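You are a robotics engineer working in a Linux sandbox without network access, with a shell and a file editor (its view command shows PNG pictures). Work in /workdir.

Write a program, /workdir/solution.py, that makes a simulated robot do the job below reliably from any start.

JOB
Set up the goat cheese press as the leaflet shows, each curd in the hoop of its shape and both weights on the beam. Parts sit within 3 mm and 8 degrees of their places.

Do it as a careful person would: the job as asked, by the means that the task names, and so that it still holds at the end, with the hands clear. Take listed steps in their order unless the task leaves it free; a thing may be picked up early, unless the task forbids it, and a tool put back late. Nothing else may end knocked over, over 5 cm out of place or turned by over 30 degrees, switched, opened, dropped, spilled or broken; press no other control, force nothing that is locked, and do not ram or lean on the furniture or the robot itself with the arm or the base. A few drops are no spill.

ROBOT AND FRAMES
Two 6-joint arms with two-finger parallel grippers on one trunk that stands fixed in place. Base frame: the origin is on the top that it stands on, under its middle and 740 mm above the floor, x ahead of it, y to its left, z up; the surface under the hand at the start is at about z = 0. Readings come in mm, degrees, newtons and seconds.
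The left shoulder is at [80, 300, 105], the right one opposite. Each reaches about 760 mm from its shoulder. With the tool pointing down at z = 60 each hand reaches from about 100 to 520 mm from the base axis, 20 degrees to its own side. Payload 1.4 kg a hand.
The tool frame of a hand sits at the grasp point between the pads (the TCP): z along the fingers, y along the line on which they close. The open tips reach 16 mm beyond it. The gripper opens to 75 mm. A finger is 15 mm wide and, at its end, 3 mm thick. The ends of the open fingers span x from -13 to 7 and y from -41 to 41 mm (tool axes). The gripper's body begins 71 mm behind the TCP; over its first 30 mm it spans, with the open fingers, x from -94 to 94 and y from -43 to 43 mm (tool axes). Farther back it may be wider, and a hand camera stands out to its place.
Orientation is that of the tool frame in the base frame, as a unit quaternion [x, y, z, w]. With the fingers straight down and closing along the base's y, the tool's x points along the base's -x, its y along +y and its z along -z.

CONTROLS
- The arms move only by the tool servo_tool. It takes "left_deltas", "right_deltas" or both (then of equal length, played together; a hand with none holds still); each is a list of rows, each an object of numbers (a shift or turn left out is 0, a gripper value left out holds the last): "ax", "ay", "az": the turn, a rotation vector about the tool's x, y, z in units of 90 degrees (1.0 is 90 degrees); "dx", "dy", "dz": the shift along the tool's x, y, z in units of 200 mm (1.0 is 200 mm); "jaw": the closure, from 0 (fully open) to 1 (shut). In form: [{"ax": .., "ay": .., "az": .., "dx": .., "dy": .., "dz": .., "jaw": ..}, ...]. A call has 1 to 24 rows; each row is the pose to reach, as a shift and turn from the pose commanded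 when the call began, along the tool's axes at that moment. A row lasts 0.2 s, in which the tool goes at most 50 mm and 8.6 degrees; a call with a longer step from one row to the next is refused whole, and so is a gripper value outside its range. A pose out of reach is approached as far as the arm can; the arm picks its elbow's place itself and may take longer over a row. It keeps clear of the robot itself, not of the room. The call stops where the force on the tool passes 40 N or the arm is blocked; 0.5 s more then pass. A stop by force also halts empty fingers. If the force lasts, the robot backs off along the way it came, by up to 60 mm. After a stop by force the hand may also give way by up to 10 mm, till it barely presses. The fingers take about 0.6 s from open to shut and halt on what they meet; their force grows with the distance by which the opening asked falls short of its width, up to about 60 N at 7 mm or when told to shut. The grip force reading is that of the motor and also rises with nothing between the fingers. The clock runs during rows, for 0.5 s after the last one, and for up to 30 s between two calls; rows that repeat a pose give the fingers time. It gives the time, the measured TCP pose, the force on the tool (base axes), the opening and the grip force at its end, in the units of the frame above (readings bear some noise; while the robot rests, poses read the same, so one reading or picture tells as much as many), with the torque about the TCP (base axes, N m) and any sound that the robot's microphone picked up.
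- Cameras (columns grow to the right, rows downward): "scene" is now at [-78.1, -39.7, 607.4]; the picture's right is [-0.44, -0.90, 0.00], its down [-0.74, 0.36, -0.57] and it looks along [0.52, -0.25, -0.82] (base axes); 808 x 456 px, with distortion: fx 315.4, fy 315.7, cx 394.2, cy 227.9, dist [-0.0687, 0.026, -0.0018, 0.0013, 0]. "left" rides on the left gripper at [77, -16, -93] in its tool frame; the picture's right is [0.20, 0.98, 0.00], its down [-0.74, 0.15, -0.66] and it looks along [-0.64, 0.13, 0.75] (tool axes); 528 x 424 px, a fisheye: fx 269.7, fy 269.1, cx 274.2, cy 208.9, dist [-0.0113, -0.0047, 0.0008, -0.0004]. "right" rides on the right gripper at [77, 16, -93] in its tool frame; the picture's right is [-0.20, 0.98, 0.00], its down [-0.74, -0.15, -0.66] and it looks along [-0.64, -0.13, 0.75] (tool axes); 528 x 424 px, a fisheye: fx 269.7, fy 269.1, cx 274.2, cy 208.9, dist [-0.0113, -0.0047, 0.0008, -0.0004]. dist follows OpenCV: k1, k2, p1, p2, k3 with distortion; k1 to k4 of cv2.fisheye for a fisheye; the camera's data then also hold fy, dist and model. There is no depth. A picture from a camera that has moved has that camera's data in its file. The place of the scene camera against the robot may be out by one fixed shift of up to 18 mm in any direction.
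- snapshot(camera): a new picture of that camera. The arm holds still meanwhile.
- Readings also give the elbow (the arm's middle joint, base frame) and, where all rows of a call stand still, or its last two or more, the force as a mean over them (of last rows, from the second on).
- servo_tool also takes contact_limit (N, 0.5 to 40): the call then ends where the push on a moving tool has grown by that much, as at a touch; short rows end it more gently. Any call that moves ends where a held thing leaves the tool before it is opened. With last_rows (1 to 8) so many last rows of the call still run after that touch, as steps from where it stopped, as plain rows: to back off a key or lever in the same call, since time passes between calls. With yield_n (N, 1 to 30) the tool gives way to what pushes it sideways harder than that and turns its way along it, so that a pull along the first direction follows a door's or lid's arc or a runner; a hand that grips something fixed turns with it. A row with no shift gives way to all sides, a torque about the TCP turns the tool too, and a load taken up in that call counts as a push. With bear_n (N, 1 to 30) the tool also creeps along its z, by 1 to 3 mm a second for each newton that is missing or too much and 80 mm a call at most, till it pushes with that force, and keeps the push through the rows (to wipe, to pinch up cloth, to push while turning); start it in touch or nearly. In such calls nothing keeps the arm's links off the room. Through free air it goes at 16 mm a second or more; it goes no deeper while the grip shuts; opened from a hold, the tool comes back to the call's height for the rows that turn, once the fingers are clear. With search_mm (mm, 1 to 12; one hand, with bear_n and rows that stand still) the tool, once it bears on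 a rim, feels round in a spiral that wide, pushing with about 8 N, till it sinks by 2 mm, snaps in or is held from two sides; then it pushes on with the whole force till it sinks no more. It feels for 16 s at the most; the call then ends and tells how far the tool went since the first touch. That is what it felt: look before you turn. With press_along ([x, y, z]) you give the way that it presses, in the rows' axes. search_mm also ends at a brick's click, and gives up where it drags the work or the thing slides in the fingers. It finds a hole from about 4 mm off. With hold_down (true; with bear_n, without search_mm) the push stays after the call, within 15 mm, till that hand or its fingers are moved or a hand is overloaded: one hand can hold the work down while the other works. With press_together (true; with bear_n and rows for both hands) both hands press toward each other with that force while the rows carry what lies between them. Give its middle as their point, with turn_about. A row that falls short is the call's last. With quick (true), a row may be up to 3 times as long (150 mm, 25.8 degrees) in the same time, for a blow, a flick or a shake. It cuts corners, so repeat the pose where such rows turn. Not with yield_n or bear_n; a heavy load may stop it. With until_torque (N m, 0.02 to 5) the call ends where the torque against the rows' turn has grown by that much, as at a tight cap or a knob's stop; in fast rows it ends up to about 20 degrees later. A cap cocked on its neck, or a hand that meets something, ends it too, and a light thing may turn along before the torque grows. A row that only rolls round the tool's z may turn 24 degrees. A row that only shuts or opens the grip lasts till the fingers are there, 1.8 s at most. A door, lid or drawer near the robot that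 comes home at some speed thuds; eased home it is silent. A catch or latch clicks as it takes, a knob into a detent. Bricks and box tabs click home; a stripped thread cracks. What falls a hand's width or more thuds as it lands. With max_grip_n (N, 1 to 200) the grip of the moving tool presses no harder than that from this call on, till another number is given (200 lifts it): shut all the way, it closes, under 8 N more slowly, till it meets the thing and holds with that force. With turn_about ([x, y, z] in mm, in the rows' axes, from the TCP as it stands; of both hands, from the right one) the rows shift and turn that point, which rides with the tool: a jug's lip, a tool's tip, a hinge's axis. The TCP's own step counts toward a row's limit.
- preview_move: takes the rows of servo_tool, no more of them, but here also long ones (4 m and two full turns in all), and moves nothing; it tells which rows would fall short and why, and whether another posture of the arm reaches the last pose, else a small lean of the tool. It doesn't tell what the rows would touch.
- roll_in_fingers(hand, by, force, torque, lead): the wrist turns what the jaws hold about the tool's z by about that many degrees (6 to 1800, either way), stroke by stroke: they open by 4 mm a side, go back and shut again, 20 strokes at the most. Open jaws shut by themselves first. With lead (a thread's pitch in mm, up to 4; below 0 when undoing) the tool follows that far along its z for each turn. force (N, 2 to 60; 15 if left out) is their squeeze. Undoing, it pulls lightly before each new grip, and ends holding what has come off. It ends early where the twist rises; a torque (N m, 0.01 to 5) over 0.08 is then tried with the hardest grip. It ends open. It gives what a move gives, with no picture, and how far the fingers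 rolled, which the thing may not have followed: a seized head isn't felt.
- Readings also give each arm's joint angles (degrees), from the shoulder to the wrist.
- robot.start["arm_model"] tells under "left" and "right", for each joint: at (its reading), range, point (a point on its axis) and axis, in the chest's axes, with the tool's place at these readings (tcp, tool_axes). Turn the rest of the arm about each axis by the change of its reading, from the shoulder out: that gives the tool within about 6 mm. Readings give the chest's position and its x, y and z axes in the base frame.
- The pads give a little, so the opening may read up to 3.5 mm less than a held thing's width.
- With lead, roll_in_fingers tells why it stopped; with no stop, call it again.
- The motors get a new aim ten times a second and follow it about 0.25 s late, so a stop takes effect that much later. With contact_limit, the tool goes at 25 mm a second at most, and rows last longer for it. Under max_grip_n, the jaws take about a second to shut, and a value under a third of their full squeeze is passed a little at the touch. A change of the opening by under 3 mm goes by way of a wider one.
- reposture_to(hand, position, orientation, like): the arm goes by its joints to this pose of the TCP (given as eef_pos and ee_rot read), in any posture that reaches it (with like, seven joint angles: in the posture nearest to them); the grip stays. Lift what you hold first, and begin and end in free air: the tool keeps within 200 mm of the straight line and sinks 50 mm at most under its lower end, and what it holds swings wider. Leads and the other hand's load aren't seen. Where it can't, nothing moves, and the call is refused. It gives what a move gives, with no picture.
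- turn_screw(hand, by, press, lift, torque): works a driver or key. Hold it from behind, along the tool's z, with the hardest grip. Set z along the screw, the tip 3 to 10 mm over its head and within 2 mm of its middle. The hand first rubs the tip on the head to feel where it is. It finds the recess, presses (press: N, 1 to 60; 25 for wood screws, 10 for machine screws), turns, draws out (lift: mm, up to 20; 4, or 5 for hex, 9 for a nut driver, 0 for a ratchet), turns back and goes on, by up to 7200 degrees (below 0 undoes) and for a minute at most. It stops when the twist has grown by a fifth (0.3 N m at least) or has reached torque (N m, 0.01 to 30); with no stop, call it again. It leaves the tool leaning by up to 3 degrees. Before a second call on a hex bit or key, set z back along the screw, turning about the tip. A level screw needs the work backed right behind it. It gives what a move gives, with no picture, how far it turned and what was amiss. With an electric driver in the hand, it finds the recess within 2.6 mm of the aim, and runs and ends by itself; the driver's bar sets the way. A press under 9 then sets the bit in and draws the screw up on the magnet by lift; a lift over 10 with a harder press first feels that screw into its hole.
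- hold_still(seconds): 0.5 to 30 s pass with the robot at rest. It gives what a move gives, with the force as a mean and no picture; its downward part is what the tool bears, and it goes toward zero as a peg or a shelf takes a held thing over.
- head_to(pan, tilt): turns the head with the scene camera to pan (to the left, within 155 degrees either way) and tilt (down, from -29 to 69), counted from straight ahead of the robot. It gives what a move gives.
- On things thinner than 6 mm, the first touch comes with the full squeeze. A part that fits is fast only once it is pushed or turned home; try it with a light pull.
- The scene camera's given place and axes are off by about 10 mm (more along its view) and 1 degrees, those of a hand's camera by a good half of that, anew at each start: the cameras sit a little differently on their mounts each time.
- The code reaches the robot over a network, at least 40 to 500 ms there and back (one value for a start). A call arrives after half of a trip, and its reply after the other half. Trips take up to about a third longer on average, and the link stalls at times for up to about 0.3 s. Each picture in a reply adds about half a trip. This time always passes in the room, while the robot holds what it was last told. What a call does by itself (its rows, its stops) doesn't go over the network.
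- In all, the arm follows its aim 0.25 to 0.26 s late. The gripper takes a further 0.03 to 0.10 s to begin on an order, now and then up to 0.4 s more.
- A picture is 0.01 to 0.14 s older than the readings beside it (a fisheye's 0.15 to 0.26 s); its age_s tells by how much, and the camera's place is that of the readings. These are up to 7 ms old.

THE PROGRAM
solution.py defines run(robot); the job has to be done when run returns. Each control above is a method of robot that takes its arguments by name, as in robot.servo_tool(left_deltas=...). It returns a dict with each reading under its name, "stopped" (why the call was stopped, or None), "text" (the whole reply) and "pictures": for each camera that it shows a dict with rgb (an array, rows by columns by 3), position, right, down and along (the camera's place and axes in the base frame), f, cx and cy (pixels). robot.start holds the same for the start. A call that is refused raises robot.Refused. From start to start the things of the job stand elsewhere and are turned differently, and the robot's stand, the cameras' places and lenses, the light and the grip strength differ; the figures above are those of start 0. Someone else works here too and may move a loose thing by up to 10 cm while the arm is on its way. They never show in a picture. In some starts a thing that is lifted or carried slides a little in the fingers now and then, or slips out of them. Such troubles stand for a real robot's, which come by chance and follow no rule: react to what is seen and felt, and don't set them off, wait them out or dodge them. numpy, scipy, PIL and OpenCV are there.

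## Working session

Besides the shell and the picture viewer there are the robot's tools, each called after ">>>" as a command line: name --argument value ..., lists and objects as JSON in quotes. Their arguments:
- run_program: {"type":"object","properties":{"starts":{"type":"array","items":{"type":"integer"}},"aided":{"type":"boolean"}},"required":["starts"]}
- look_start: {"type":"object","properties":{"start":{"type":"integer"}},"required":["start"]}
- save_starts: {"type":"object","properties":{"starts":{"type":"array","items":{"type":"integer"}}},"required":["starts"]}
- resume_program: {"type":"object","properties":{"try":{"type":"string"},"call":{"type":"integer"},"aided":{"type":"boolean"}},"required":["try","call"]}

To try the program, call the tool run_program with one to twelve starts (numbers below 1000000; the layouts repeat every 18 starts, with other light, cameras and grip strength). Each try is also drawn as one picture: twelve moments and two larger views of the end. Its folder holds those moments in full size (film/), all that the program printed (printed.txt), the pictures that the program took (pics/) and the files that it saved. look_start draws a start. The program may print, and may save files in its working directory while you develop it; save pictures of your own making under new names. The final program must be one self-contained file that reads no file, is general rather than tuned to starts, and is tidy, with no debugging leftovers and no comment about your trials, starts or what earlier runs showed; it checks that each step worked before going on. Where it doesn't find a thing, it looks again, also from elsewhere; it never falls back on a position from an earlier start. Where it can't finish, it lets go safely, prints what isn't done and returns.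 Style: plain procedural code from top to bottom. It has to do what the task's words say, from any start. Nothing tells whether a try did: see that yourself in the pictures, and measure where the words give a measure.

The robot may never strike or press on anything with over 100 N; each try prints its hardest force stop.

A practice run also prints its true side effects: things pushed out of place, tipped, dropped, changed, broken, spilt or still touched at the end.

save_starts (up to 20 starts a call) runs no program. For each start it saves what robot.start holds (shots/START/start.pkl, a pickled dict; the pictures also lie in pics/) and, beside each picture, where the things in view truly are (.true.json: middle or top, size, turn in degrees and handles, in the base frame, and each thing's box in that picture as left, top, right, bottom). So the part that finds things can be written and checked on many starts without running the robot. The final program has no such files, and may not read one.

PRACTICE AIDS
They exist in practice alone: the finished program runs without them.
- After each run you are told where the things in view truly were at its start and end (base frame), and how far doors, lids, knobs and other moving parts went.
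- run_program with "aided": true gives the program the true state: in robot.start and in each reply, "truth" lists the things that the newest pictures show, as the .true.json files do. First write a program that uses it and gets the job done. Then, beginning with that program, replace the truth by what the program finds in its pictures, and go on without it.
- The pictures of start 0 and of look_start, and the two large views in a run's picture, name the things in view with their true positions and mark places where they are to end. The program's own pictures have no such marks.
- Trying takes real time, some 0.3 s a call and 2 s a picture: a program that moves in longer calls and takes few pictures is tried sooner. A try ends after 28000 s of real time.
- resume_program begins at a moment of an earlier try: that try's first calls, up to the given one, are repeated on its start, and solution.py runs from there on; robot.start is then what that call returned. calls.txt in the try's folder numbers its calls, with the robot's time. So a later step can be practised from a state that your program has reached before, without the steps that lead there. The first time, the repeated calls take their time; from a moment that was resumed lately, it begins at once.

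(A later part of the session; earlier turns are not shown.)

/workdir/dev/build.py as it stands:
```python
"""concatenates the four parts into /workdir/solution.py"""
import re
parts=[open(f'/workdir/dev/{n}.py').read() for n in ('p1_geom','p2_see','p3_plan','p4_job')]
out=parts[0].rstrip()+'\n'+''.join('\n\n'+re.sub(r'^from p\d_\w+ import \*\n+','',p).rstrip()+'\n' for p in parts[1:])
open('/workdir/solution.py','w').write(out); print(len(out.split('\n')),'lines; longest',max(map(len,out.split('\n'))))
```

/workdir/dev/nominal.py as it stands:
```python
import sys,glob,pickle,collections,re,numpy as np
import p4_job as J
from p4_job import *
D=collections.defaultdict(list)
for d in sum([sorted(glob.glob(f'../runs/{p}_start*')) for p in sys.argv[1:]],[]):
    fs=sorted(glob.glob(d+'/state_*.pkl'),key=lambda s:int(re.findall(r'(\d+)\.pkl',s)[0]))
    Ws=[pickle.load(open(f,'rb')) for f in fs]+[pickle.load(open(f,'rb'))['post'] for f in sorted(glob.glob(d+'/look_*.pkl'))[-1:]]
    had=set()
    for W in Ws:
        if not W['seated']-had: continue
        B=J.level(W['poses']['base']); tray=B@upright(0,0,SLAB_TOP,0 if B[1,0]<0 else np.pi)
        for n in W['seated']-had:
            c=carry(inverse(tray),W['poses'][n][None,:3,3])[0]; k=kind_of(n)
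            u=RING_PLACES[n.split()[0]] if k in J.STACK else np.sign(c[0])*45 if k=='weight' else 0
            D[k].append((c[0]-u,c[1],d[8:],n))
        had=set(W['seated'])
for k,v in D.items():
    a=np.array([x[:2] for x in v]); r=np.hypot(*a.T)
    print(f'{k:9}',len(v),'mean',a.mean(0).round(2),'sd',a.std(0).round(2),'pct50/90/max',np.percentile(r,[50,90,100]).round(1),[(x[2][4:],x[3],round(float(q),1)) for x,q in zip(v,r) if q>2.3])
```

>>> run_program --starts '[112,113,114,115,116,117,118,119,120,121,122,123]' --aided true

```text
start 112: the program ran to its end; ended at 946 s after 521 calls; force stops 0; side effects: none; picture: runs/023_start112/film.png
truly, at the start (base frame, mm): cheese press base middle [280.0, -291.0, 76.0], turned -84.0 degrees; whey tray middle [465.0, -113.0, 8.0], turned -88.0 degrees; round drain plate middle [237.0, -60.0, 8.0], turned -85.0 degrees; round cheese hoop middle [193.0, -632.0, 25.0], turned -66.0 degrees; round curd middle [436.0, -726.0, 23.0], turned -78.0 degrees; round follower middle [348.0, 51.0, 20.0], turned -58.0 degrees; oval drain plate middle [257.0, -508.0, 8.0], turned -98.0 degrees; oval cheese hoop middle [152.0, -48.0, 25.0], turned -108.0 degrees; oval curd middle [521.0, -719.0, 23.0], turned -94.0 degrees; oval follower middle [331.0, -612.0, 20.0], turned -98.0 degrees; square drain plate middle [355.0, -56.0, 8.0], turned -79.0 degrees; square cheese hoop middle [340.0, -516.0, 25.0], turned -61.0 degrees; square follower middle [360.0, 131.0, 20.0], turned -80.0 degrees; press beam middle [431.0, -456.0, 20.0], turned -94.0 degrees; iron weight middle [458.0, 93.0, 16.0], turned -77.0 degrees; iron weight middle [541.0, -432.0, 16.0], turned -81.0 degrees
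truly, at the end (base frame, mm): cheese press base middle [280.0, -291.0, 76.0], turned -84.0 degrees; whey tray middle [279.0, -291.0, 29.0], turned -84.0 degrees; round drain plate middle [271.0, -213.0, 33.0], turned -174.0 degrees; round cheese hoop middle [271.0, -214.0, 58.0], turned -23.0 degrees; round follower middle [271.0, -214.0, 91.0], turned -84.0 degrees; oval drain plate middle [279.0, -292.0, 33.0], turned -84.0 degrees; oval cheese hoop middle [280.0, -292.0, 58.0], turned 96.0 degrees; oval follower middle [279.0, -292.0, 91.0], turned -84.0 degrees; square drain plate middle [288.0, -368.0, 33.0], turned -174.0 degrees; square cheese hoop middle [288.0, -368.0, 58.0], turned 5.0 degrees; square follower middle [289.0, -368.0, 91.0], turned -174.0 degrees; press beam middle [279.0, -291.0, 131.0], turned -84.0 degrees; iron weight middle [273.0, -247.0, 142.0], turned -103.0 degrees; iron weight middle [283.0, -336.0, 142.0], turned -84.0 degrees; cheese press leaflet middle [660.0, -77.0, 133.0], turned -87.0 degrees
real 1799 sim 946.1 calls 521 looks 143

start 113: the program ran to its end; ended at 928 s after 552 calls; force stops 0; side effects: none; picture: runs/023_start113/film.png
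truly, at the start (base frame, mm): cheese press base middle [235.0, -276.0, 76.0], turned -77.0 degrees; whey tray middle [430.0, -152.0, 8.0], turned -95.0 degrees; round drain plate middle [212.0, -60.0, 8.0], turned -86.0 degrees; round cheese hoop middle [196.0, -599.0, 25.0], turned -81.0 degrees; round curd middle [207.0, -708.0, 23.0], turned -76.0 degrees; round follower middle [236.0, 32.0, 20.0], turned -69.0 degrees; oval drain plate middle [120.0, -527.0, 8.0], turned -83.0 degrees; oval cheese hoop middle [122.0, 6.0, 25.0], turned -73.0 degrees; oval curd middle [291.0, -697.0, 23.0], turned -92.0 degrees; oval follower middle [313.0, -597.0, 20.0], turned -77.0 degrees; square drain plate middle [300.0, -55.0, 8.0], turned -99.0 degrees; square cheese hoop middle [237.0, -513.0, 25.0], turned -73.0 degrees; square curd middle [123.0, -718.0, 23.0], turned -79.0 degrees; square follower middle [305.0, 133.0, 20.0], turned -114.0 degrees; press beam middle [407.0, -467.0, 20.0], turned -88.0 degrees; iron weight middle [423.0, 82.0, 16.0], turned -120.0 degrees
truly, at the end (base frame, mm): cheese press base middle [235.0, -276.0, 76.0], turned -77.0 degrees; whey tray middle [234.0, -277.0, 29.0], turned -77.0 degrees; round drain plate middle [217.0, -200.0, 33.0], turned -172.0 degrees; round cheese hoop middle [217.0, -200.0, 58.0], turned -27.0 degrees; round follower middle [217.0, -201.0, 91.0], turned -109.0 degrees; oval drain plate middle [234.0, -277.0, 33.0], turned -78.0 degrees; oval cheese hoop middle [233.0, -277.0, 58.0], turned 102.0 degrees; oval follower middle [233.0, -278.0, 91.0], turned -77.0 degrees; square drain plate middle [252.0, -352.0, 33.0], turned -168.0 degrees; square cheese hoop middle [252.0, -353.0, 58.0], turned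 102.0 degrees; square follower middle [252.0, -353.0, 91.0], turned -168.0 degrees; press beam middle [235.0, -275.0, 131.0], turned -77.0 degrees; iron weight middle [244.0, -320.0, 142.0], turned -179.0 degrees; iron weight middle [224.0, -232.0, 142.0], turned 0.0 degrees; cheese press leaflet middle [638.0, -65.0, 133.0], turned -91.0 degrees
FAILED TRY second weight call 514
second weight: slipped out of the fingers
real 1786 sim 927.5 calls 552 looks 141

start 114: the program ran to its end; ended at 928 s after 570 calls; force stops 0; side effects: none; picture: runs/023_start114/film.png
truly, at the start (base frame, mm): cheese press base middle [266.0, -283.0, 76.0], turned -86.0 degrees; whey tray middle [451.0, -84.0, 8.0], turned -87.0 degrees; round drain plate middle [186.0, -48.0, 8.0], turned -77.0 degrees; round cheese hoop middle [150.0, -607.0, 25.0], turned -106.0 degrees; round curd middle [379.0, -727.0, 23.0], turned -88.0 degrees; round follower middle [348.0, 35.0, 20.0], turned -83.0 degrees; oval drain plate middle [224.0, -505.0, 8.0], turned -95.0 degrees; oval cheese hoop middle [263.0, 51.0, 25.0], turned -128.0 degrees; oval curd middle [463.0, -735.0, 23.0], turned -104.0 degrees; oval follower middle [346.0, -617.0, 20.0], turned -79.0 degrees; square drain plate middle [343.0, -57.0, 8.0], turned -85.0 degrees; square cheese hoop middle [355.0, -488.0, 25.0], turned -85.0 degrees; square curd middle [294.0, -720.0, 23.0], turned -91.0 degrees; square follower middle [319.0, 147.0, 20.0], turned -63.0 degrees; press beam middle [440.0, -422.0, 20.0], turned -85.0 degrees; iron weight middle [434.0, 95.0, 16.0], turned -99.0 degrees
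truly, at the end (base frame, mm): cheese press base middle [189.0, -292.0, 76.0], turned -85.0 degrees; whey tray middle [189.0, -291.0, 30.0], turned -85.0 degrees; round drain plate middle [182.0, -214.0, 34.0], turned 175.0 degrees; round cheese hoop middle [182.0, -214.0, 58.0], turned -64.0 degrees; round curd middle [181.0, -214.0, 56.0], turned 40.0 degrees; round follower middle [182.0, -215.0, 91.0], turned -110.0 degrees; oval drain plate middle [189.0, -292.0, 34.0], turned -85.0 degrees; oval cheese hoop middle [188.0, -292.0, 58.0], turned -85.0 degrees; oval follower middle [188.0, -292.0, 91.0], turned -85.0 degrees; square cheese hoop middle [195.0, -368.0, 58.0], turned 5.0 degrees; square follower middle [194.0, -368.0, 91.0], turned -175.0 degrees; press beam middle [293.0, -296.0, 20.0], turned 90.0 degrees; iron weight middle [434.0, 95.0, 16.0], turned -99.0 degrees; iron weight middle [535.0, -447.0, 16.0], turned -93.0 degrees; cheese press leaflet middle [654.0, -10.0, 133.0], turned -92.0 degrees
FAILED TRY oval curd call 344
oval curd: put down to be taken anew
FAILED TRY beam call 474
beam: put down to be taken anew
FAILED TRY beam call 490
beam: put down to be taken anew
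FAILED TRY beam call 505
beam: put down to be taken anew
FAILED TRY beam call 519
beam: put down to be taken anew
FAILED TRY beam call 536
beam: put down to be taken anew
FAILED TRY beam call 551
beam: put down to be taken anew
FAILED TRY beam call 569
beam: put down to be taken anew
Not done: beam, first weight, second weight
real 1794 sim 927.7 calls 570 looks 156

start 115: the program ran to its end; ended at 1107 s after 568 calls; force stops 0; side effects: none; picture: runs/023_start115/film.png
truly, at the start (base frame, mm): cheese press base middle [279.0, -285.0, 76.0], turned -101.0 degrees; whey tray middle [458.0, -166.0, 8.0], turned -92.0 degrees; round drain plate middle [218.0, -62.0, 8.0], turned -94.0 degrees; round cheese hoop middle [200.0, -628.0, 25.0], turned -87.0 degrees; round curd middle [428.0, -733.0, 23.0], turned -69.0 degrees; round follower middle [243.0, 58.0, 20.0], turned -90.0 degrees; oval drain plate middle [252.0, -512.0, 8.0], turned -80.0 degrees; oval cheese hoop middle [165.0, 41.0, 25.0], turned -101.0 degrees; oval curd middle [510.0, -711.0, 23.0], turned -85.0 degrees; oval follower middle [335.0, -608.0, 20.0], turned -97.0 degrees; square drain plate middle [356.0, -46.0, 8.0], turned -88.0 degrees; square cheese hoop middle [328.0, -511.0, 25.0], turned -86.0 degrees; square follower middle [306.0, 152.0, 20.0], turned -114.0 degrees; press beam middle [423.0, -477.0, 20.0], turned -90.0 degrees; iron weight middle [468.0, 59.0, 16.0], turned -76.0 degrees; iron weight middle [532.0, -455.0, 16.0], turned -122.0 degrees
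truly, at the end (base frame, mm): cheese press base middle [279.0, -285.0, 76.0], turned -101.0 degrees; whey tray middle [280.0, -284.0, 29.0], turned -101.0 degrees; round drain plate middle [294.0, -208.0, 33.0], turned 159.0 degrees; round cheese hoop middle [294.0, -208.0, 58.0], turned -54.0 degrees; round follower middle [294.0, -208.0, 91.0], turned -138.0 degrees; oval drain plate middle [279.0, -286.0, 33.0], turned 81.0 degrees; oval cheese hoop middle [279.0, -286.0, 58.0], turned -99.0 degrees; oval follower middle [278.0, -285.0, 91.0], turned -100.0 degrees; square drain plate middle [265.0, -361.0, 33.0], turned 169.0 degrees; square cheese hoop middle [265.0, -361.0, 58.0], turned -11.0 degrees; square follower middle [266.0, -361.0, 91.0], turned 169.0 degrees; press beam middle [280.0, -285.0, 131.0], turned 79.0 degrees; iron weight middle [287.0, -241.0, 142.0], turned -97.0 degrees; iron weight middle [270.0, -329.0, 142.0], turned -108.0 degrees; cheese press leaflet middle [661.0, -36.0, 133.0], turned -93.0 degrees
FAILED TRY tray call 32
tray: slipped out of the fingers
FAILED TRY oval curd call 355
oval curd: slipped out of the fingers
real 1980 sim 1106.6 calls 568 looks 143

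start 116: the program ran to its end; ended at 909 s after 500 calls; force stops 0; side effects: none; picture: runs/023_start116/film.png
truly, at the start (base frame, mm): cheese press base middle [269.0, -282.0, 76.0], turned -100.0 degrees; whey tray middle [461.0, -130.0, 8.0], turned -99.0 degrees; round drain plate middle [176.0, -45.0, 8.0], turned -49.0 degrees; round cheese hoop middle [238.0, -599.0, 25.0], turned -91.0 degrees; round curd middle [329.0, -733.0, 23.0], turned -62.0 degrees; round follower middle [355.0, 47.0, 20.0], turned -74.0 degrees; oval drain plate middle [213.0, -508.0, 8.0], turned -110.0 degrees; oval cheese hoop middle [255.0, 61.0, 25.0], turned -85.0 degrees; oval curd middle [408.0, -703.0, 23.0], turned -78.0 degrees; oval follower middle [305.0, -597.0, 20.0], turned -93.0 degrees; square drain plate middle [342.0, -40.0, 8.0], turned -86.0 degrees; square cheese hoop middle [328.0, -502.0, 25.0], turned -87.0 degrees; square curd middle [250.0, -764.0, 23.0], turned -65.0 degrees; square follower middle [295.0, 181.0, 20.0], turned -57.0 degrees; press beam middle [442.0, -459.0, 20.0], turned -95.0 degrees; iron weight middle [521.0, 72.0, 16.0], turned -86.0 degrees
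truly, at the end (base frame, mm): cheese press base middle [269.0, -282.0, 76.0], turned -100.0 degrees; whey tray middle [268.0, -281.0, 29.0], turned -100.0 degrees; round drain plate middle [282.0, -205.0, 33.0], turned -174.0 degrees; round cheese hoop middle [282.0, -205.0, 58.0], turned -71.0 degrees; round follower middle [282.0, -205.0, 91.0], turned -99.0 degrees; oval drain plate middle [268.0, -282.0, 33.0], turned -100.0 degrees; oval cheese hoop middle [268.0, -283.0, 58.0], turned -100.0 degrees; oval follower middle [269.0, -283.0, 91.0], turned -101.0 degrees; square drain plate middle [254.0, -358.0, 33.0], turned 170.0 degrees; square cheese hoop middle [255.0, -358.0, 58.0], turned -10.0 degrees; square follower middle [255.0, -358.0, 91.0], turned -101.0 degrees; press beam middle [269.0, -283.0, 131.0], turned 80.0 degrees; iron weight middle [261.0, -327.0, 142.0], turned -131.0 degrees; iron weight middle [276.0, -238.0, 142.0], turned -67.0 degrees; cheese press leaflet middle [672.0, -43.0, 133.0], turned -88.0 degrees
real 1779 sim 908.9 calls 500 looks 134

start 117: the program ran to its end; ended at 1112 s after 570 calls; force stops 0; side effects: none; picture: runs/023_start117/film.png
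truly, at the start (base frame, mm): cheese press base middle [301.0, -296.0, 76.0], turned -92.0 degrees; whey tray middle [453.0, -115.0, 8.0], turned -89.0 degrees; round drain plate middle [237.0, -85.0, 8.0], turned -74.0 degrees; round cheese hoop middle [195.0, -604.0, 25.0], turned -97.0 degrees; round curd middle [284.0, -734.0, 23.0], turned -93.0 degrees; round follower middle [351.0, 53.0, 20.0], turned -82.0 degrees; oval drain plate middle [157.0, -496.0, 8.0], turned -90.0 degrees; oval cheese hoop middle [183.0, 70.0, 25.0], turned -79.0 degrees; oval curd middle [367.0, -750.0, 23.0], turned -109.0 degrees; oval follower middle [353.0, -602.0, 20.0], turned -114.0 degrees; square drain plate middle [346.0, -44.0, 8.0], turned -78.0 degrees; square cheese hoop middle [274.0, -511.0, 25.0], turned -97.0 degrees; square curd middle [200.0, -719.0, 23.0], turned -96.0 degrees; square follower middle [375.0, 134.0, 20.0], turned -57.0 degrees; press beam middle [476.0, -418.0, 20.0], turned -93.0 degrees; iron weight middle [472.0, 90.0, 16.0], turned -65.0 degrees
truly, at the end (base frame, mm): cheese press base middle [301.0, -296.0, 76.0], turned -92.0 degrees; whey tray middle [300.0, -297.0, 29.0], turned -92.0 degrees; round drain plate middle [303.0, -219.0, 33.0], turned -178.0 degrees; round cheese hoop middle [303.0, -220.0, 58.0], turned -65.0 degrees; round follower middle [303.0, -220.0, 91.0], turned -117.0 degrees; oval drain plate middle [300.0, -299.0, 33.0], turned 88.0 degrees; oval cheese hoop middle [300.0, -298.0, 58.0], turned -92.0 degrees; oval follower middle [300.0, -298.0, 91.0], turned -92.0 degrees; square drain plate middle [298.0, -375.0, 33.0], turned 178.0 degrees; square cheese hoop middle [299.0, -375.0, 58.0], turned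 -2.0 degrees; square follower middle [300.0, -376.0, 91.0], turned -92.0 degrees; press beam middle [301.0, -297.0, 131.0], turned 88.0 degrees; iron weight middle [303.0, -252.0, 142.0], turned -95.0 degrees; iron weight middle [300.0, -342.0, 142.0], turned -102.0 degrees; cheese press leaflet middle [626.0, -125.0, 133.0], turned -88.0 degrees
real 1997 sim 1112.3 calls 570 looks 146

start 118: the program ran to its end; ended at 1111 s after 521 calls; force stops 0; side effects: none; picture: runs/023_start118/film.png
truly, at the start (base frame, mm): cheese press base middle [255.0, -268.0, 76.0], turned -92.0 degrees; whey tray middle [481.0, -98.0, 8.0], turned -82.0 degrees; round drain plate middle [247.0, -52.0, 8.0], turned -87.0 degrees; round cheese hoop middle [246.0, -622.0, 25.0], turned -88.0 degrees; round curd middle [272.0, -720.0, 23.0], turned -85.0 degrees; round follower middle [354.0, 70.0, 20.0], turned -110.0 degrees; oval drain plate middle [232.0, -505.0, 8.0], turned -84.0 degrees; oval cheese hoop middle [149.0, -26.0, 25.0], turned -99.0 degrees; oval curd middle [357.0, -723.0, 23.0], turned -101.0 degrees; oval follower middle [344.0, -584.0, 20.0], turned -87.0 degrees; square drain plate middle [356.0, -51.0, 8.0], turned -108.0 degrees; square cheese hoop middle [330.0, -507.0, 25.0], turned -99.0 degrees; square curd middle [187.0, -717.0, 23.0], turned -88.0 degrees; square follower middle [383.0, 163.0, 20.0], turned -85.0 degrees; press beam middle [440.0, -427.0, 20.0], turned -87.0 degrees; iron weight middle [518.0, 87.0, 16.0], turned -119.0 degrees
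truly, at the end (base frame, mm): cheese press base middle [255.0, -268.0, 76.0], turned -92.0 degrees; whey tray middle [254.0, -269.0, 29.0], turned -92.0 degrees; round drain plate middle [256.0, -191.0, 33.0], turned 171.0 degrees; round cheese hoop middle [256.0, -190.0, 58.0], turned -55.0 degrees; round follower middle [256.0, -190.0, 91.0], turned -140.0 degrees; oval drain plate middle [254.0, -270.0, 33.0], turned 89.0 degrees; oval cheese hoop middle [254.0, -270.0, 58.0], turned -91.0 degrees; oval follower middle [255.0, -270.0, 91.0], turned -91.0 degrees; square drain plate middle [252.0, -347.0, 33.0], turned 179.0 degrees; square cheese hoop middle [252.0, -346.0, 58.0], turned -2.0 degrees; square follower middle [253.0, -346.0, 91.0], turned 178.0 degrees; press beam middle [256.0, -269.0, 131.0], turned 88.0 degrees; iron weight middle [258.0, -223.0, 142.0], turned -121.0 degrees; iron weight middle [254.0, -314.0, 142.0], turned -90.0 degrees; cheese press leaflet middle [683.0, -99.0, 133.0], turned -93.0 degrees
FAILED TRY tray call 22
tray: no longer where it was seen
real 1920 sim 1110.4 calls 521 looks 135

start 119: the program ran to its end; ended at 910 s after 531 calls; force stops 0; side effects: none; picture: runs/023_start119/film.png
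truly, at the start (base frame, mm): cheese press base middle [282.0, -281.0, 76.0], turned -94.0 degrees; whey tray middle [464.0, -98.0, 8.0], turned -98.0 degrees; round drain plate middle [241.0, -56.0, 8.0], turned -97.0 degrees; round cheese hoop middle [336.0, -519.0, 25.0], turned -88.0 degrees; round curd middle [367.0, -730.0, 23.0], turned -70.0 degrees; round follower middle [343.0, 15.0, 20.0], turned -114.0 degrees; oval drain plate middle [153.0, -451.0, 8.0], turned -115.0 degrees; oval cheese hoop middle [269.0, 38.0, 25.0], turned -90.0 degrees; oval curd middle [450.0, -711.0, 23.0], turned -86.0 degrees; oval follower middle [290.0, -604.0, 20.0], turned -102.0 degrees; square drain plate middle [353.0, -66.0, 8.0], turned -88.0 degrees; square cheese hoop middle [239.0, -508.0, 25.0], turned -123.0 degrees; square curd middle [284.0, -748.0, 23.0], turned -73.0 degrees; square follower middle [343.0, 109.0, 20.0], turned -56.0 degrees; press beam middle [480.0, -461.0, 20.0], turned -90.0 degrees; iron weight middle [442.0, 121.0, 16.0], turned -80.0 degrees
truly, at the end (base frame, mm): cheese press base middle [282.0, -281.0, 76.0], turned -94.0 degrees; whey tray middle [281.0, -281.0, 29.0], turned -94.0 degrees; round drain plate middle [287.0, -203.0, 33.0], turned 160.0 degrees; round cheese hoop middle [287.0, -203.0, 58.0], turned -91.0 degrees; round follower middle [288.0, -203.0, 91.0], turned -134.0 degrees; oval drain plate middle [281.0, -282.0, 33.0], turned 87.0 degrees; oval cheese hoop middle [282.0, -282.0, 58.0], turned -94.0 degrees; oval follower middle [282.0, -282.0, 91.0], turned -93.0 degrees; square drain plate middle [276.0, -358.0, 33.0], turned 176.0 degrees; square cheese hoop middle [277.0, -358.0, 58.0], turned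 -3.0 degrees; square follower middle [277.0, -359.0, 91.0], turned -93.0 degrees; press beam middle [282.0, -282.0, 131.0], turned 86.0 degrees; iron weight middle [278.0, -327.0, 142.0], turned -131.0 degrees; iron weight middle [284.0, -237.0, 142.0], turned -62.0 degrees; cheese press leaflet middle [658.0, -62.0, 133.0], turned -94.0 degrees
FAILED TRY beam call 438
beam: slipped out of the fingers
real 1771 sim 910.2 calls 531 looks 141

start 120: the program ran to its end; ended at 1031 s after 568 calls; force stops 0; side effects: none; picture: runs/023_start120/film.png
truly, at the start (base frame, mm): cheese press base middle [259.0, -285.0, 76.0], turned -94.0 degrees; whey tray middle [481.0, -99.0, 8.0], turned -89.0 degrees; round drain plate middle [153.0, -54.0, 8.0], turned -52.0 degrees; round cheese hoop middle [176.0, -612.0, 25.0], turned -73.0 degrees; round curd middle [280.0, -727.0, 23.0], turned -84.0 degrees; round follower middle [272.0, 28.0, 20.0], turned -94.0 degrees; oval drain plate middle [223.0, -516.0, 8.0], turned -91.0 degrees; oval cheese hoop middle [167.0, 49.0, 25.0], turned -91.0 degrees; oval curd middle [365.0, -729.0, 23.0], turned -100.0 degrees; oval follower middle [323.0, -609.0, 20.0], turned -92.0 degrees; square drain plate middle [345.0, -49.0, 8.0], turned -85.0 degrees; square cheese hoop middle [327.0, -517.0, 25.0], turned -95.0 degrees; square curd middle [195.0, -726.0, 23.0], turned -87.0 degrees; square follower middle [227.0, 152.0, 20.0], turned -84.0 degrees; press beam middle [445.0, -415.0, 20.0], turned -98.0 degrees; iron weight middle [461.0, 77.0, 16.0], turned -61.0 degrees
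truly, at the end (base frame, mm): cheese press base middle [259.0, -285.0, 76.0], turned -94.0 degrees; whey tray middle [258.0, -286.0, 29.0], turned -93.0 degrees; round drain plate middle [263.0, -208.0, 33.0], turned -170.0 degrees; round cheese hoop middle [263.0, -208.0, 58.0], turned -34.0 degrees; round follower middle [263.0, -208.0, 91.0], turned -139.0 degrees; oval drain plate middle [259.0, -287.0, 33.0], turned -93.0 degrees; oval cheese hoop middle [258.0, -286.0, 58.0], turned -93.0 degrees; oval follower middle [258.0, -286.0, 91.0], turned -93.0 degrees; square drain plate middle [254.0, -363.0, 33.0], turned 177.0 degrees; square cheese hoop middle [254.0, -363.0, 58.0], turned -3.0 degrees; square follower middle [253.0, -363.0, 91.0], turned 177.0 degrees; press beam middle [259.0, -286.0, 131.0], turned 87.0 degrees; iron weight middle [255.0, -331.0, 142.0], turned -121.0 degrees; iron weight middle [262.0, -241.0, 142.0], turned -27.0 degrees; cheese press leaflet middle [677.0, -8.0, 133.0], turned -88.0 degrees
real 1931 sim 1030.7 calls 568 looks 147

start 121: the program ran to its end; ended at 917 s after 551 calls; force stops 0; side effects: none; picture: runs/023_start121/film.png
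truly, at the start (base frame, mm): cheese press base middle [275.0, -288.0, 76.0], turned -83.0 degrees; whey tray middle [459.0, -128.0, 8.0], turned -86.0 degrees; round drain plate middle [228.0, -63.0, 8.0], turned -90.0 degrees; round cheese hoop middle [256.0, -614.0, 25.0], turned -95.0 degrees; round curd middle [371.0, -730.0, 23.0], turned -93.0 degrees; round follower middle [236.0, 21.0, 20.0], turned -50.0 degrees; oval drain plate middle [145.0, -410.0, 8.0], turned -88.0 degrees; oval cheese hoop middle [138.0, 13.0, 25.0], turned -84.0 degrees; oval curd middle [454.0, -744.0, 23.0], turned -109.0 degrees; oval follower middle [257.0, -530.0, 20.0], turned -86.0 degrees; square drain plate middle [353.0, -60.0, 8.0], turned -74.0 degrees; square cheese hoop middle [345.0, -494.0, 25.0], turned -88.0 degrees; square curd middle [287.0, -715.0, 23.0], turned -96.0 degrees; square follower middle [353.0, 123.0, 20.0], turned -113.0 degrees; press beam middle [463.0, -449.0, 20.0], turned -95.0 degrees; iron weight middle [478.0, 67.0, 16.0], turned -67.0 degrees
truly, at the end (base frame, mm): cheese press base middle [275.0, -288.0, 76.0], turned -83.0 degrees; whey tray middle [275.0, -287.0, 29.0], turned -83.0 degrees; round drain plate middle [266.0, -210.0, 33.0], turned 168.0 degrees; round cheese hoop middle [266.0, -210.0, 58.0], turned -58.0 degrees; round follower middle [266.0, -211.0, 91.0], turned -86.0 degrees; oval drain plate middle [275.0, -287.0, 33.0], turned -84.0 degrees; oval cheese hoop middle [274.0, -287.0, 58.0], turned 95.0 degrees; oval follower middle [274.0, -288.0, 91.0], turned -84.0 degrees; square drain plate middle [285.0, -365.0, 33.0], turned -174.0 degrees; square cheese hoop middle [284.0, -365.0, 58.0], turned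 6.0 degrees; square follower middle [285.0, -365.0, 91.0], turned -174.0 degrees; press beam middle [276.0, -289.0, 131.0], turned 97.0 degrees; iron weight middle [280.0, -333.0, 142.0], turned -118.0 degrees; iron weight middle [270.0, -244.0, 142.0], turned -62.0 degrees; cheese press leaflet middle [642.0, -40.0, 133.0], turned -94.0 degrees
real 1787 sim 917.4 calls 551 looks 144

start 122: the program ran to its end; ended at 905 s after 552 calls; force stops 0; side effects: none; picture: runs/023_start122/film.png
truly, at the start (base frame, mm): cheese press base middle [289.0, -292.0, 76.0], turned -88.0 degrees; whey tray middle [502.0, -136.0, 8.0], turned -87.0 degrees; round drain plate middle [161.0, -44.0, 8.0], turned -114.0 degrees; round cheese hoop middle [277.0, -593.0, 25.0], turned -96.0 degrees; round curd middle [308.0, -745.0, 23.0], turned -79.0 degrees; round follower middle [326.0, 32.0, 20.0], turned -86.0 degrees; oval drain plate middle [173.0, -466.0, 8.0], turned -114.0 degrees; oval cheese hoop middle [230.0, 60.0, 25.0], turned -128.0 degrees; oval curd middle [393.0, -739.0, 23.0], turned -95.0 degrees; oval follower middle [350.0, -593.0, 20.0], turned -94.0 degrees; square drain plate middle [355.0, -68.0, 8.0], turned -102.0 degrees; square cheese hoop middle [274.0, -511.0, 25.0], turned -72.0 degrees; square curd middle [223.0, -750.0, 23.0], turned -82.0 degrees; square follower middle [422.0, 63.0, 20.0], turned -56.0 degrees; press beam middle [442.0, -436.0, 20.0], turned -84.0 degrees; iron weight middle [528.0, 75.0, 16.0], turned -80.0 degrees
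truly, at the end (base frame, mm): cheese press base middle [289.0, -292.0, 76.0], turned -88.0 degrees; whey tray middle [288.0, -293.0, 29.0], turned -88.0 degrees; round drain plate middle [285.0, -215.0, 33.0], turned 141.0 degrees; round cheese hoop middle [286.0, -215.0, 58.0], turned -73.0 degrees; round follower middle [286.0, -216.0, 91.0], turned -118.0 degrees; oval drain plate middle [287.0, -294.0, 33.0], turned -89.0 degrees; oval cheese hoop middle [286.0, -294.0, 58.0], turned -89.0 degrees; oval follower middle [286.0, -294.0, 91.0], turned -89.0 degrees; square drain plate middle [291.0, -371.0, 33.0], turned -178.0 degrees; square cheese hoop middle [291.0, -371.0, 58.0], turned 91.0 degrees; square follower middle [291.0, -371.0, 91.0], turned -90.0 degrees; press beam middle [290.0, -292.0, 131.0], turned -88.0 degrees; iron weight middle [292.0, -338.0, 142.0], turned -131.0 degrees; iron weight middle [288.0, -248.0, 142.0], turned -85.0 degrees; cheese press leaflet middle [679.0, -118.0, 133.0], turned -89.0 degrees
real 1772 sim 904.6 calls 552 looks 142

start 123: the program ran to its end; ended at 949 s after 515 calls; force stops 0; side effects: none; picture: runs/023_start123/film.png
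truly, at the start (base frame, mm): cheese press base middle [271.0, -282.0, 76.0], turned -76.0 degrees; whey tray middle [461.0, -165.0, 8.0], turned -80.0 degrees; round drain plate middle [249.0, -54.0, 8.0], turned -106.0 degrees; round cheese hoop middle [177.0, -552.0, 25.0], turned -99.0 degrees; round curd middle [302.0, -745.0, 23.0], turned -109.0 degrees; round follower middle [247.0, 33.0, 20.0], turned -56.0 degrees; oval drain plate middle [262.0, -511.0, 8.0], turned -115.0 degrees; oval cheese hoop middle [146.0, 12.0, 25.0], turned -65.0 degrees; oval curd middle [378.0, -782.0, 23.0], turned -125.0 degrees; oval follower middle [350.0, -600.0, 20.0], turned -95.0 degrees; square drain plate middle [341.0, -41.0, 8.0], turned -83.0 degrees; square cheese hoop middle [360.0, -502.0, 25.0], turned -90.0 degrees; square curd middle [225.0, -708.0, 23.0], turned -112.0 degrees; square follower middle [345.0, 114.0, 20.0], turned -64.0 degrees; press beam middle [430.0, -469.0, 20.0], turned -89.0 degrees; iron weight middle [436.0, 51.0, 16.0], turned -86.0 degrees
truly, at the end (base frame, mm): cheese press base middle [271.0, -282.0, 76.0], turned -76.0 degrees; whey tray middle [270.0, -281.0, 29.0], turned -76.0 degrees; round drain plate middle [252.0, -205.0, 33.0], turned 163.0 degrees; round cheese hoop middle [252.0, -205.0, 58.0], turned -48.0 degrees; round follower middle [252.0, -206.0, 91.0], turned -88.0 degrees; oval drain plate middle [270.0, -282.0, 33.0], turned 103.0 degrees; oval cheese hoop middle [271.0, -282.0, 58.0], turned 104.0 degrees; oval follower middle [271.0, -282.0, 91.0], turned -77.0 degrees; square drain plate middle [289.0, -358.0, 33.0], turned -166.0 degrees; square cheese hoop middle [289.0, -358.0, 58.0], turned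 14.0 degrees; square follower middle [290.0, -358.0, 91.0], turned -167.0 degrees; press beam middle [271.0, -282.0, 131.0], turned -76.0 degrees; iron weight middle [281.0, -326.0, 142.0], turned -131.0 degrees; iron weight middle [260.0, -238.0, 142.0], turned -38.0 degrees; cheese press leaflet middle [680.0, -32.0, 133.0], turned -87.0 degrees
real 1763 sim 949.0 calls 515 looks 134
```

```bash
cd /workdir/dev; export OMP_NUM_THREADS=1; python3 build.py; python3 nominal.py 023 | tail -30; awk '/put_in_place beam/{c++} c==1' ../runs/023_start114/dbg.txt | cut -c1-260 | head -70
```

```text
1894 lines; longest 120
tray      12 mean [0.03 0.19] sd [0.62 0.85] pct50/90/max [1.1 1.5 1.5] []
plate     36 mean [-0.06 -0.78] sd [0.92 0.73] pct50/90/max [1.3 1.9 2.5] [('start114', 'oval plate', 2.4), ('start118', 'round plate', 2.5)]
hoop      36 mean [-0.2  -0.54] sd [0.93 0.73] pct50/90/max [1.  2.1 2.8] [('start114', 'square hoop', 2.4), ('start114', 'oval hoop', 2.8), ('start122', 'oval hoop', 2.7)]
curd      36 mean [-0.25 -0.68] sd [1.03 0.81] pct50/90/max [1.3 2.4 3.2] [('start114', 'square curd', 2.5), ('start114', 'oval curd', 3.0), ('start115', 'square curd', 2.8), ('start116', 'square curd', 2.3), ('start122', 'oval curd', 3.2)]
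follower  36 mean [-0.05 -0.26] sd [0.68 0.82] pct50/90/max [0.8 1.6 2.7] [('start122', 'oval follower', 2.7)]
beam      11 mean [0.06 0.36] sd [0.55 0.36] pct50/90/max [0.7 1.  1.5] []
weight    22 mean [0.12 0.04] sd [0.4  0.66] pct50/90/max [0.6 1.2 1.6] []
put_in_place beam (call 457, real 1557s)
pick_up beam (call 457, real 1557s)
  #458 t778 2r 0.0mm 0.1466666666666666 {'max_grip_n': 200} -> [196.1 -306.1 179.9] F [-0.5 -0.6 -0.2] op 64.1 0.1 
travel  (call 458, real 1560s)
  #459 t782 17r 292.3mm   -> [439.4 -410.2 57.6] F [-2.3 -0.4 -0.6] op 64.1 0.1 
travel -> None
 L122 bea99/17 bas85/1 fw94/2 boa100/0 tra80/0   play [1.8 0.1 -0.7] tool [433.0 -411.6 58.5]
close_on beam (call 460, real 1567s)
  #461 t784 2r 3.7mm   -> [440.2 -412.9 55.2] F [-1.1 1.5 -0.7] op 64.1 0.0 
  #462 t786 5r 33.7mm  {'contact_limit': 18} -> [441.4 -422.7 23.6] F [-0.3 1.2 0.4] op 64.1 0.1 
 L123 bea95/3 boa100/1 fw99/2 bas77/1   play [1.6 -0.2 -0.6] tool [435.1 -423.9 24.2]
  #464 t787 2r 4.0mm   -> [441.1 -422.5 19.1] F [-0.1 0.7 0.3] op 64.1 0.1 
  #465 t788 2r 0.7mm   -> [441.1 -422.6 19.3] F [-0.7 0.7 0.0] op 64.1 0.0 
  #466 t790 2r 0.0mm 1.0 {'max_grip_n': 200} -> [440.9 -422.9 18.9] F [2.1 -0.3 0.7] op 47.4 59.9 
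close_on -> True
  #467 t791 3r 14.5mm   -> [438.7 -419.0 30.9] F [1.4 -0.8 -3.1] op 47.4 60.1 
 L124 bea90/0 fw95/4 bas79/1 boa100/1   play [-0.0 -0.7 0.3] tool [431.5 -421.8 31.1]
    bea vs seat [246.0 -129.2 -99.8] [0.7 0.7] inhand [3.0 -0.1 19.7]  | truth z [11.0, 53.0] tilt 1 err [-1.8 -1.2 -0.3 0.7]
pick_up -> True
set_in_seat beam (call 468, real 1577s)
set_in_seat -> False
set_aside beam (call 468, real 1577s)
travel  (call 468, real 1578s)
  #469 t794 10r 107.8mm   -> [330.6 -414.7 36.4] F [-0.1 -0.2 -0.5] op 47.4 59.8 
travel -> None
 L125 bea97/0 bas76/7 sh85/12 boa100/2 fw97/2   play [0.9 1.4 -0.6] tool [326.4 -414.2 37.2]
    bea vs seat [140.8 -121.7 -93.7] [0.3 -4.2] inhand [3.0 -0.1 19.7] [-0.1 0.0 0.0] | truth z [17.0, 58.0] tilt 0 err [-0.2 -0.7 -0.2 -0.2]
  #471 t796 5r 18.2mm  {'contact_limit': 18} -> [329.0 -416.9 18.7] F [1.2 -0.3 0.2] op 47.4 59.3 
  #472 t797 2r 0.0mm 0.15466666666666673 {'max_grip_n': 200} -> [329.2 -416.9 18.5] F [1.0 -0.4 1.5] op 63.4 0.1 
set_aside -> None
  #473 t799 5r 43.7mm   -> [330.5 -404.2 59.6] F [0.5 0.1 0.0] op 63.4 0.1 
 L126 bea99/0 bas80/3 sh91/8 tra82/4 boa100/5 fw97/4 sf84/7   play [0.0 -0.2 -0.0] tool [325.2 -404.7 60.7]
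put_in_place -> put down to be taken anew
```

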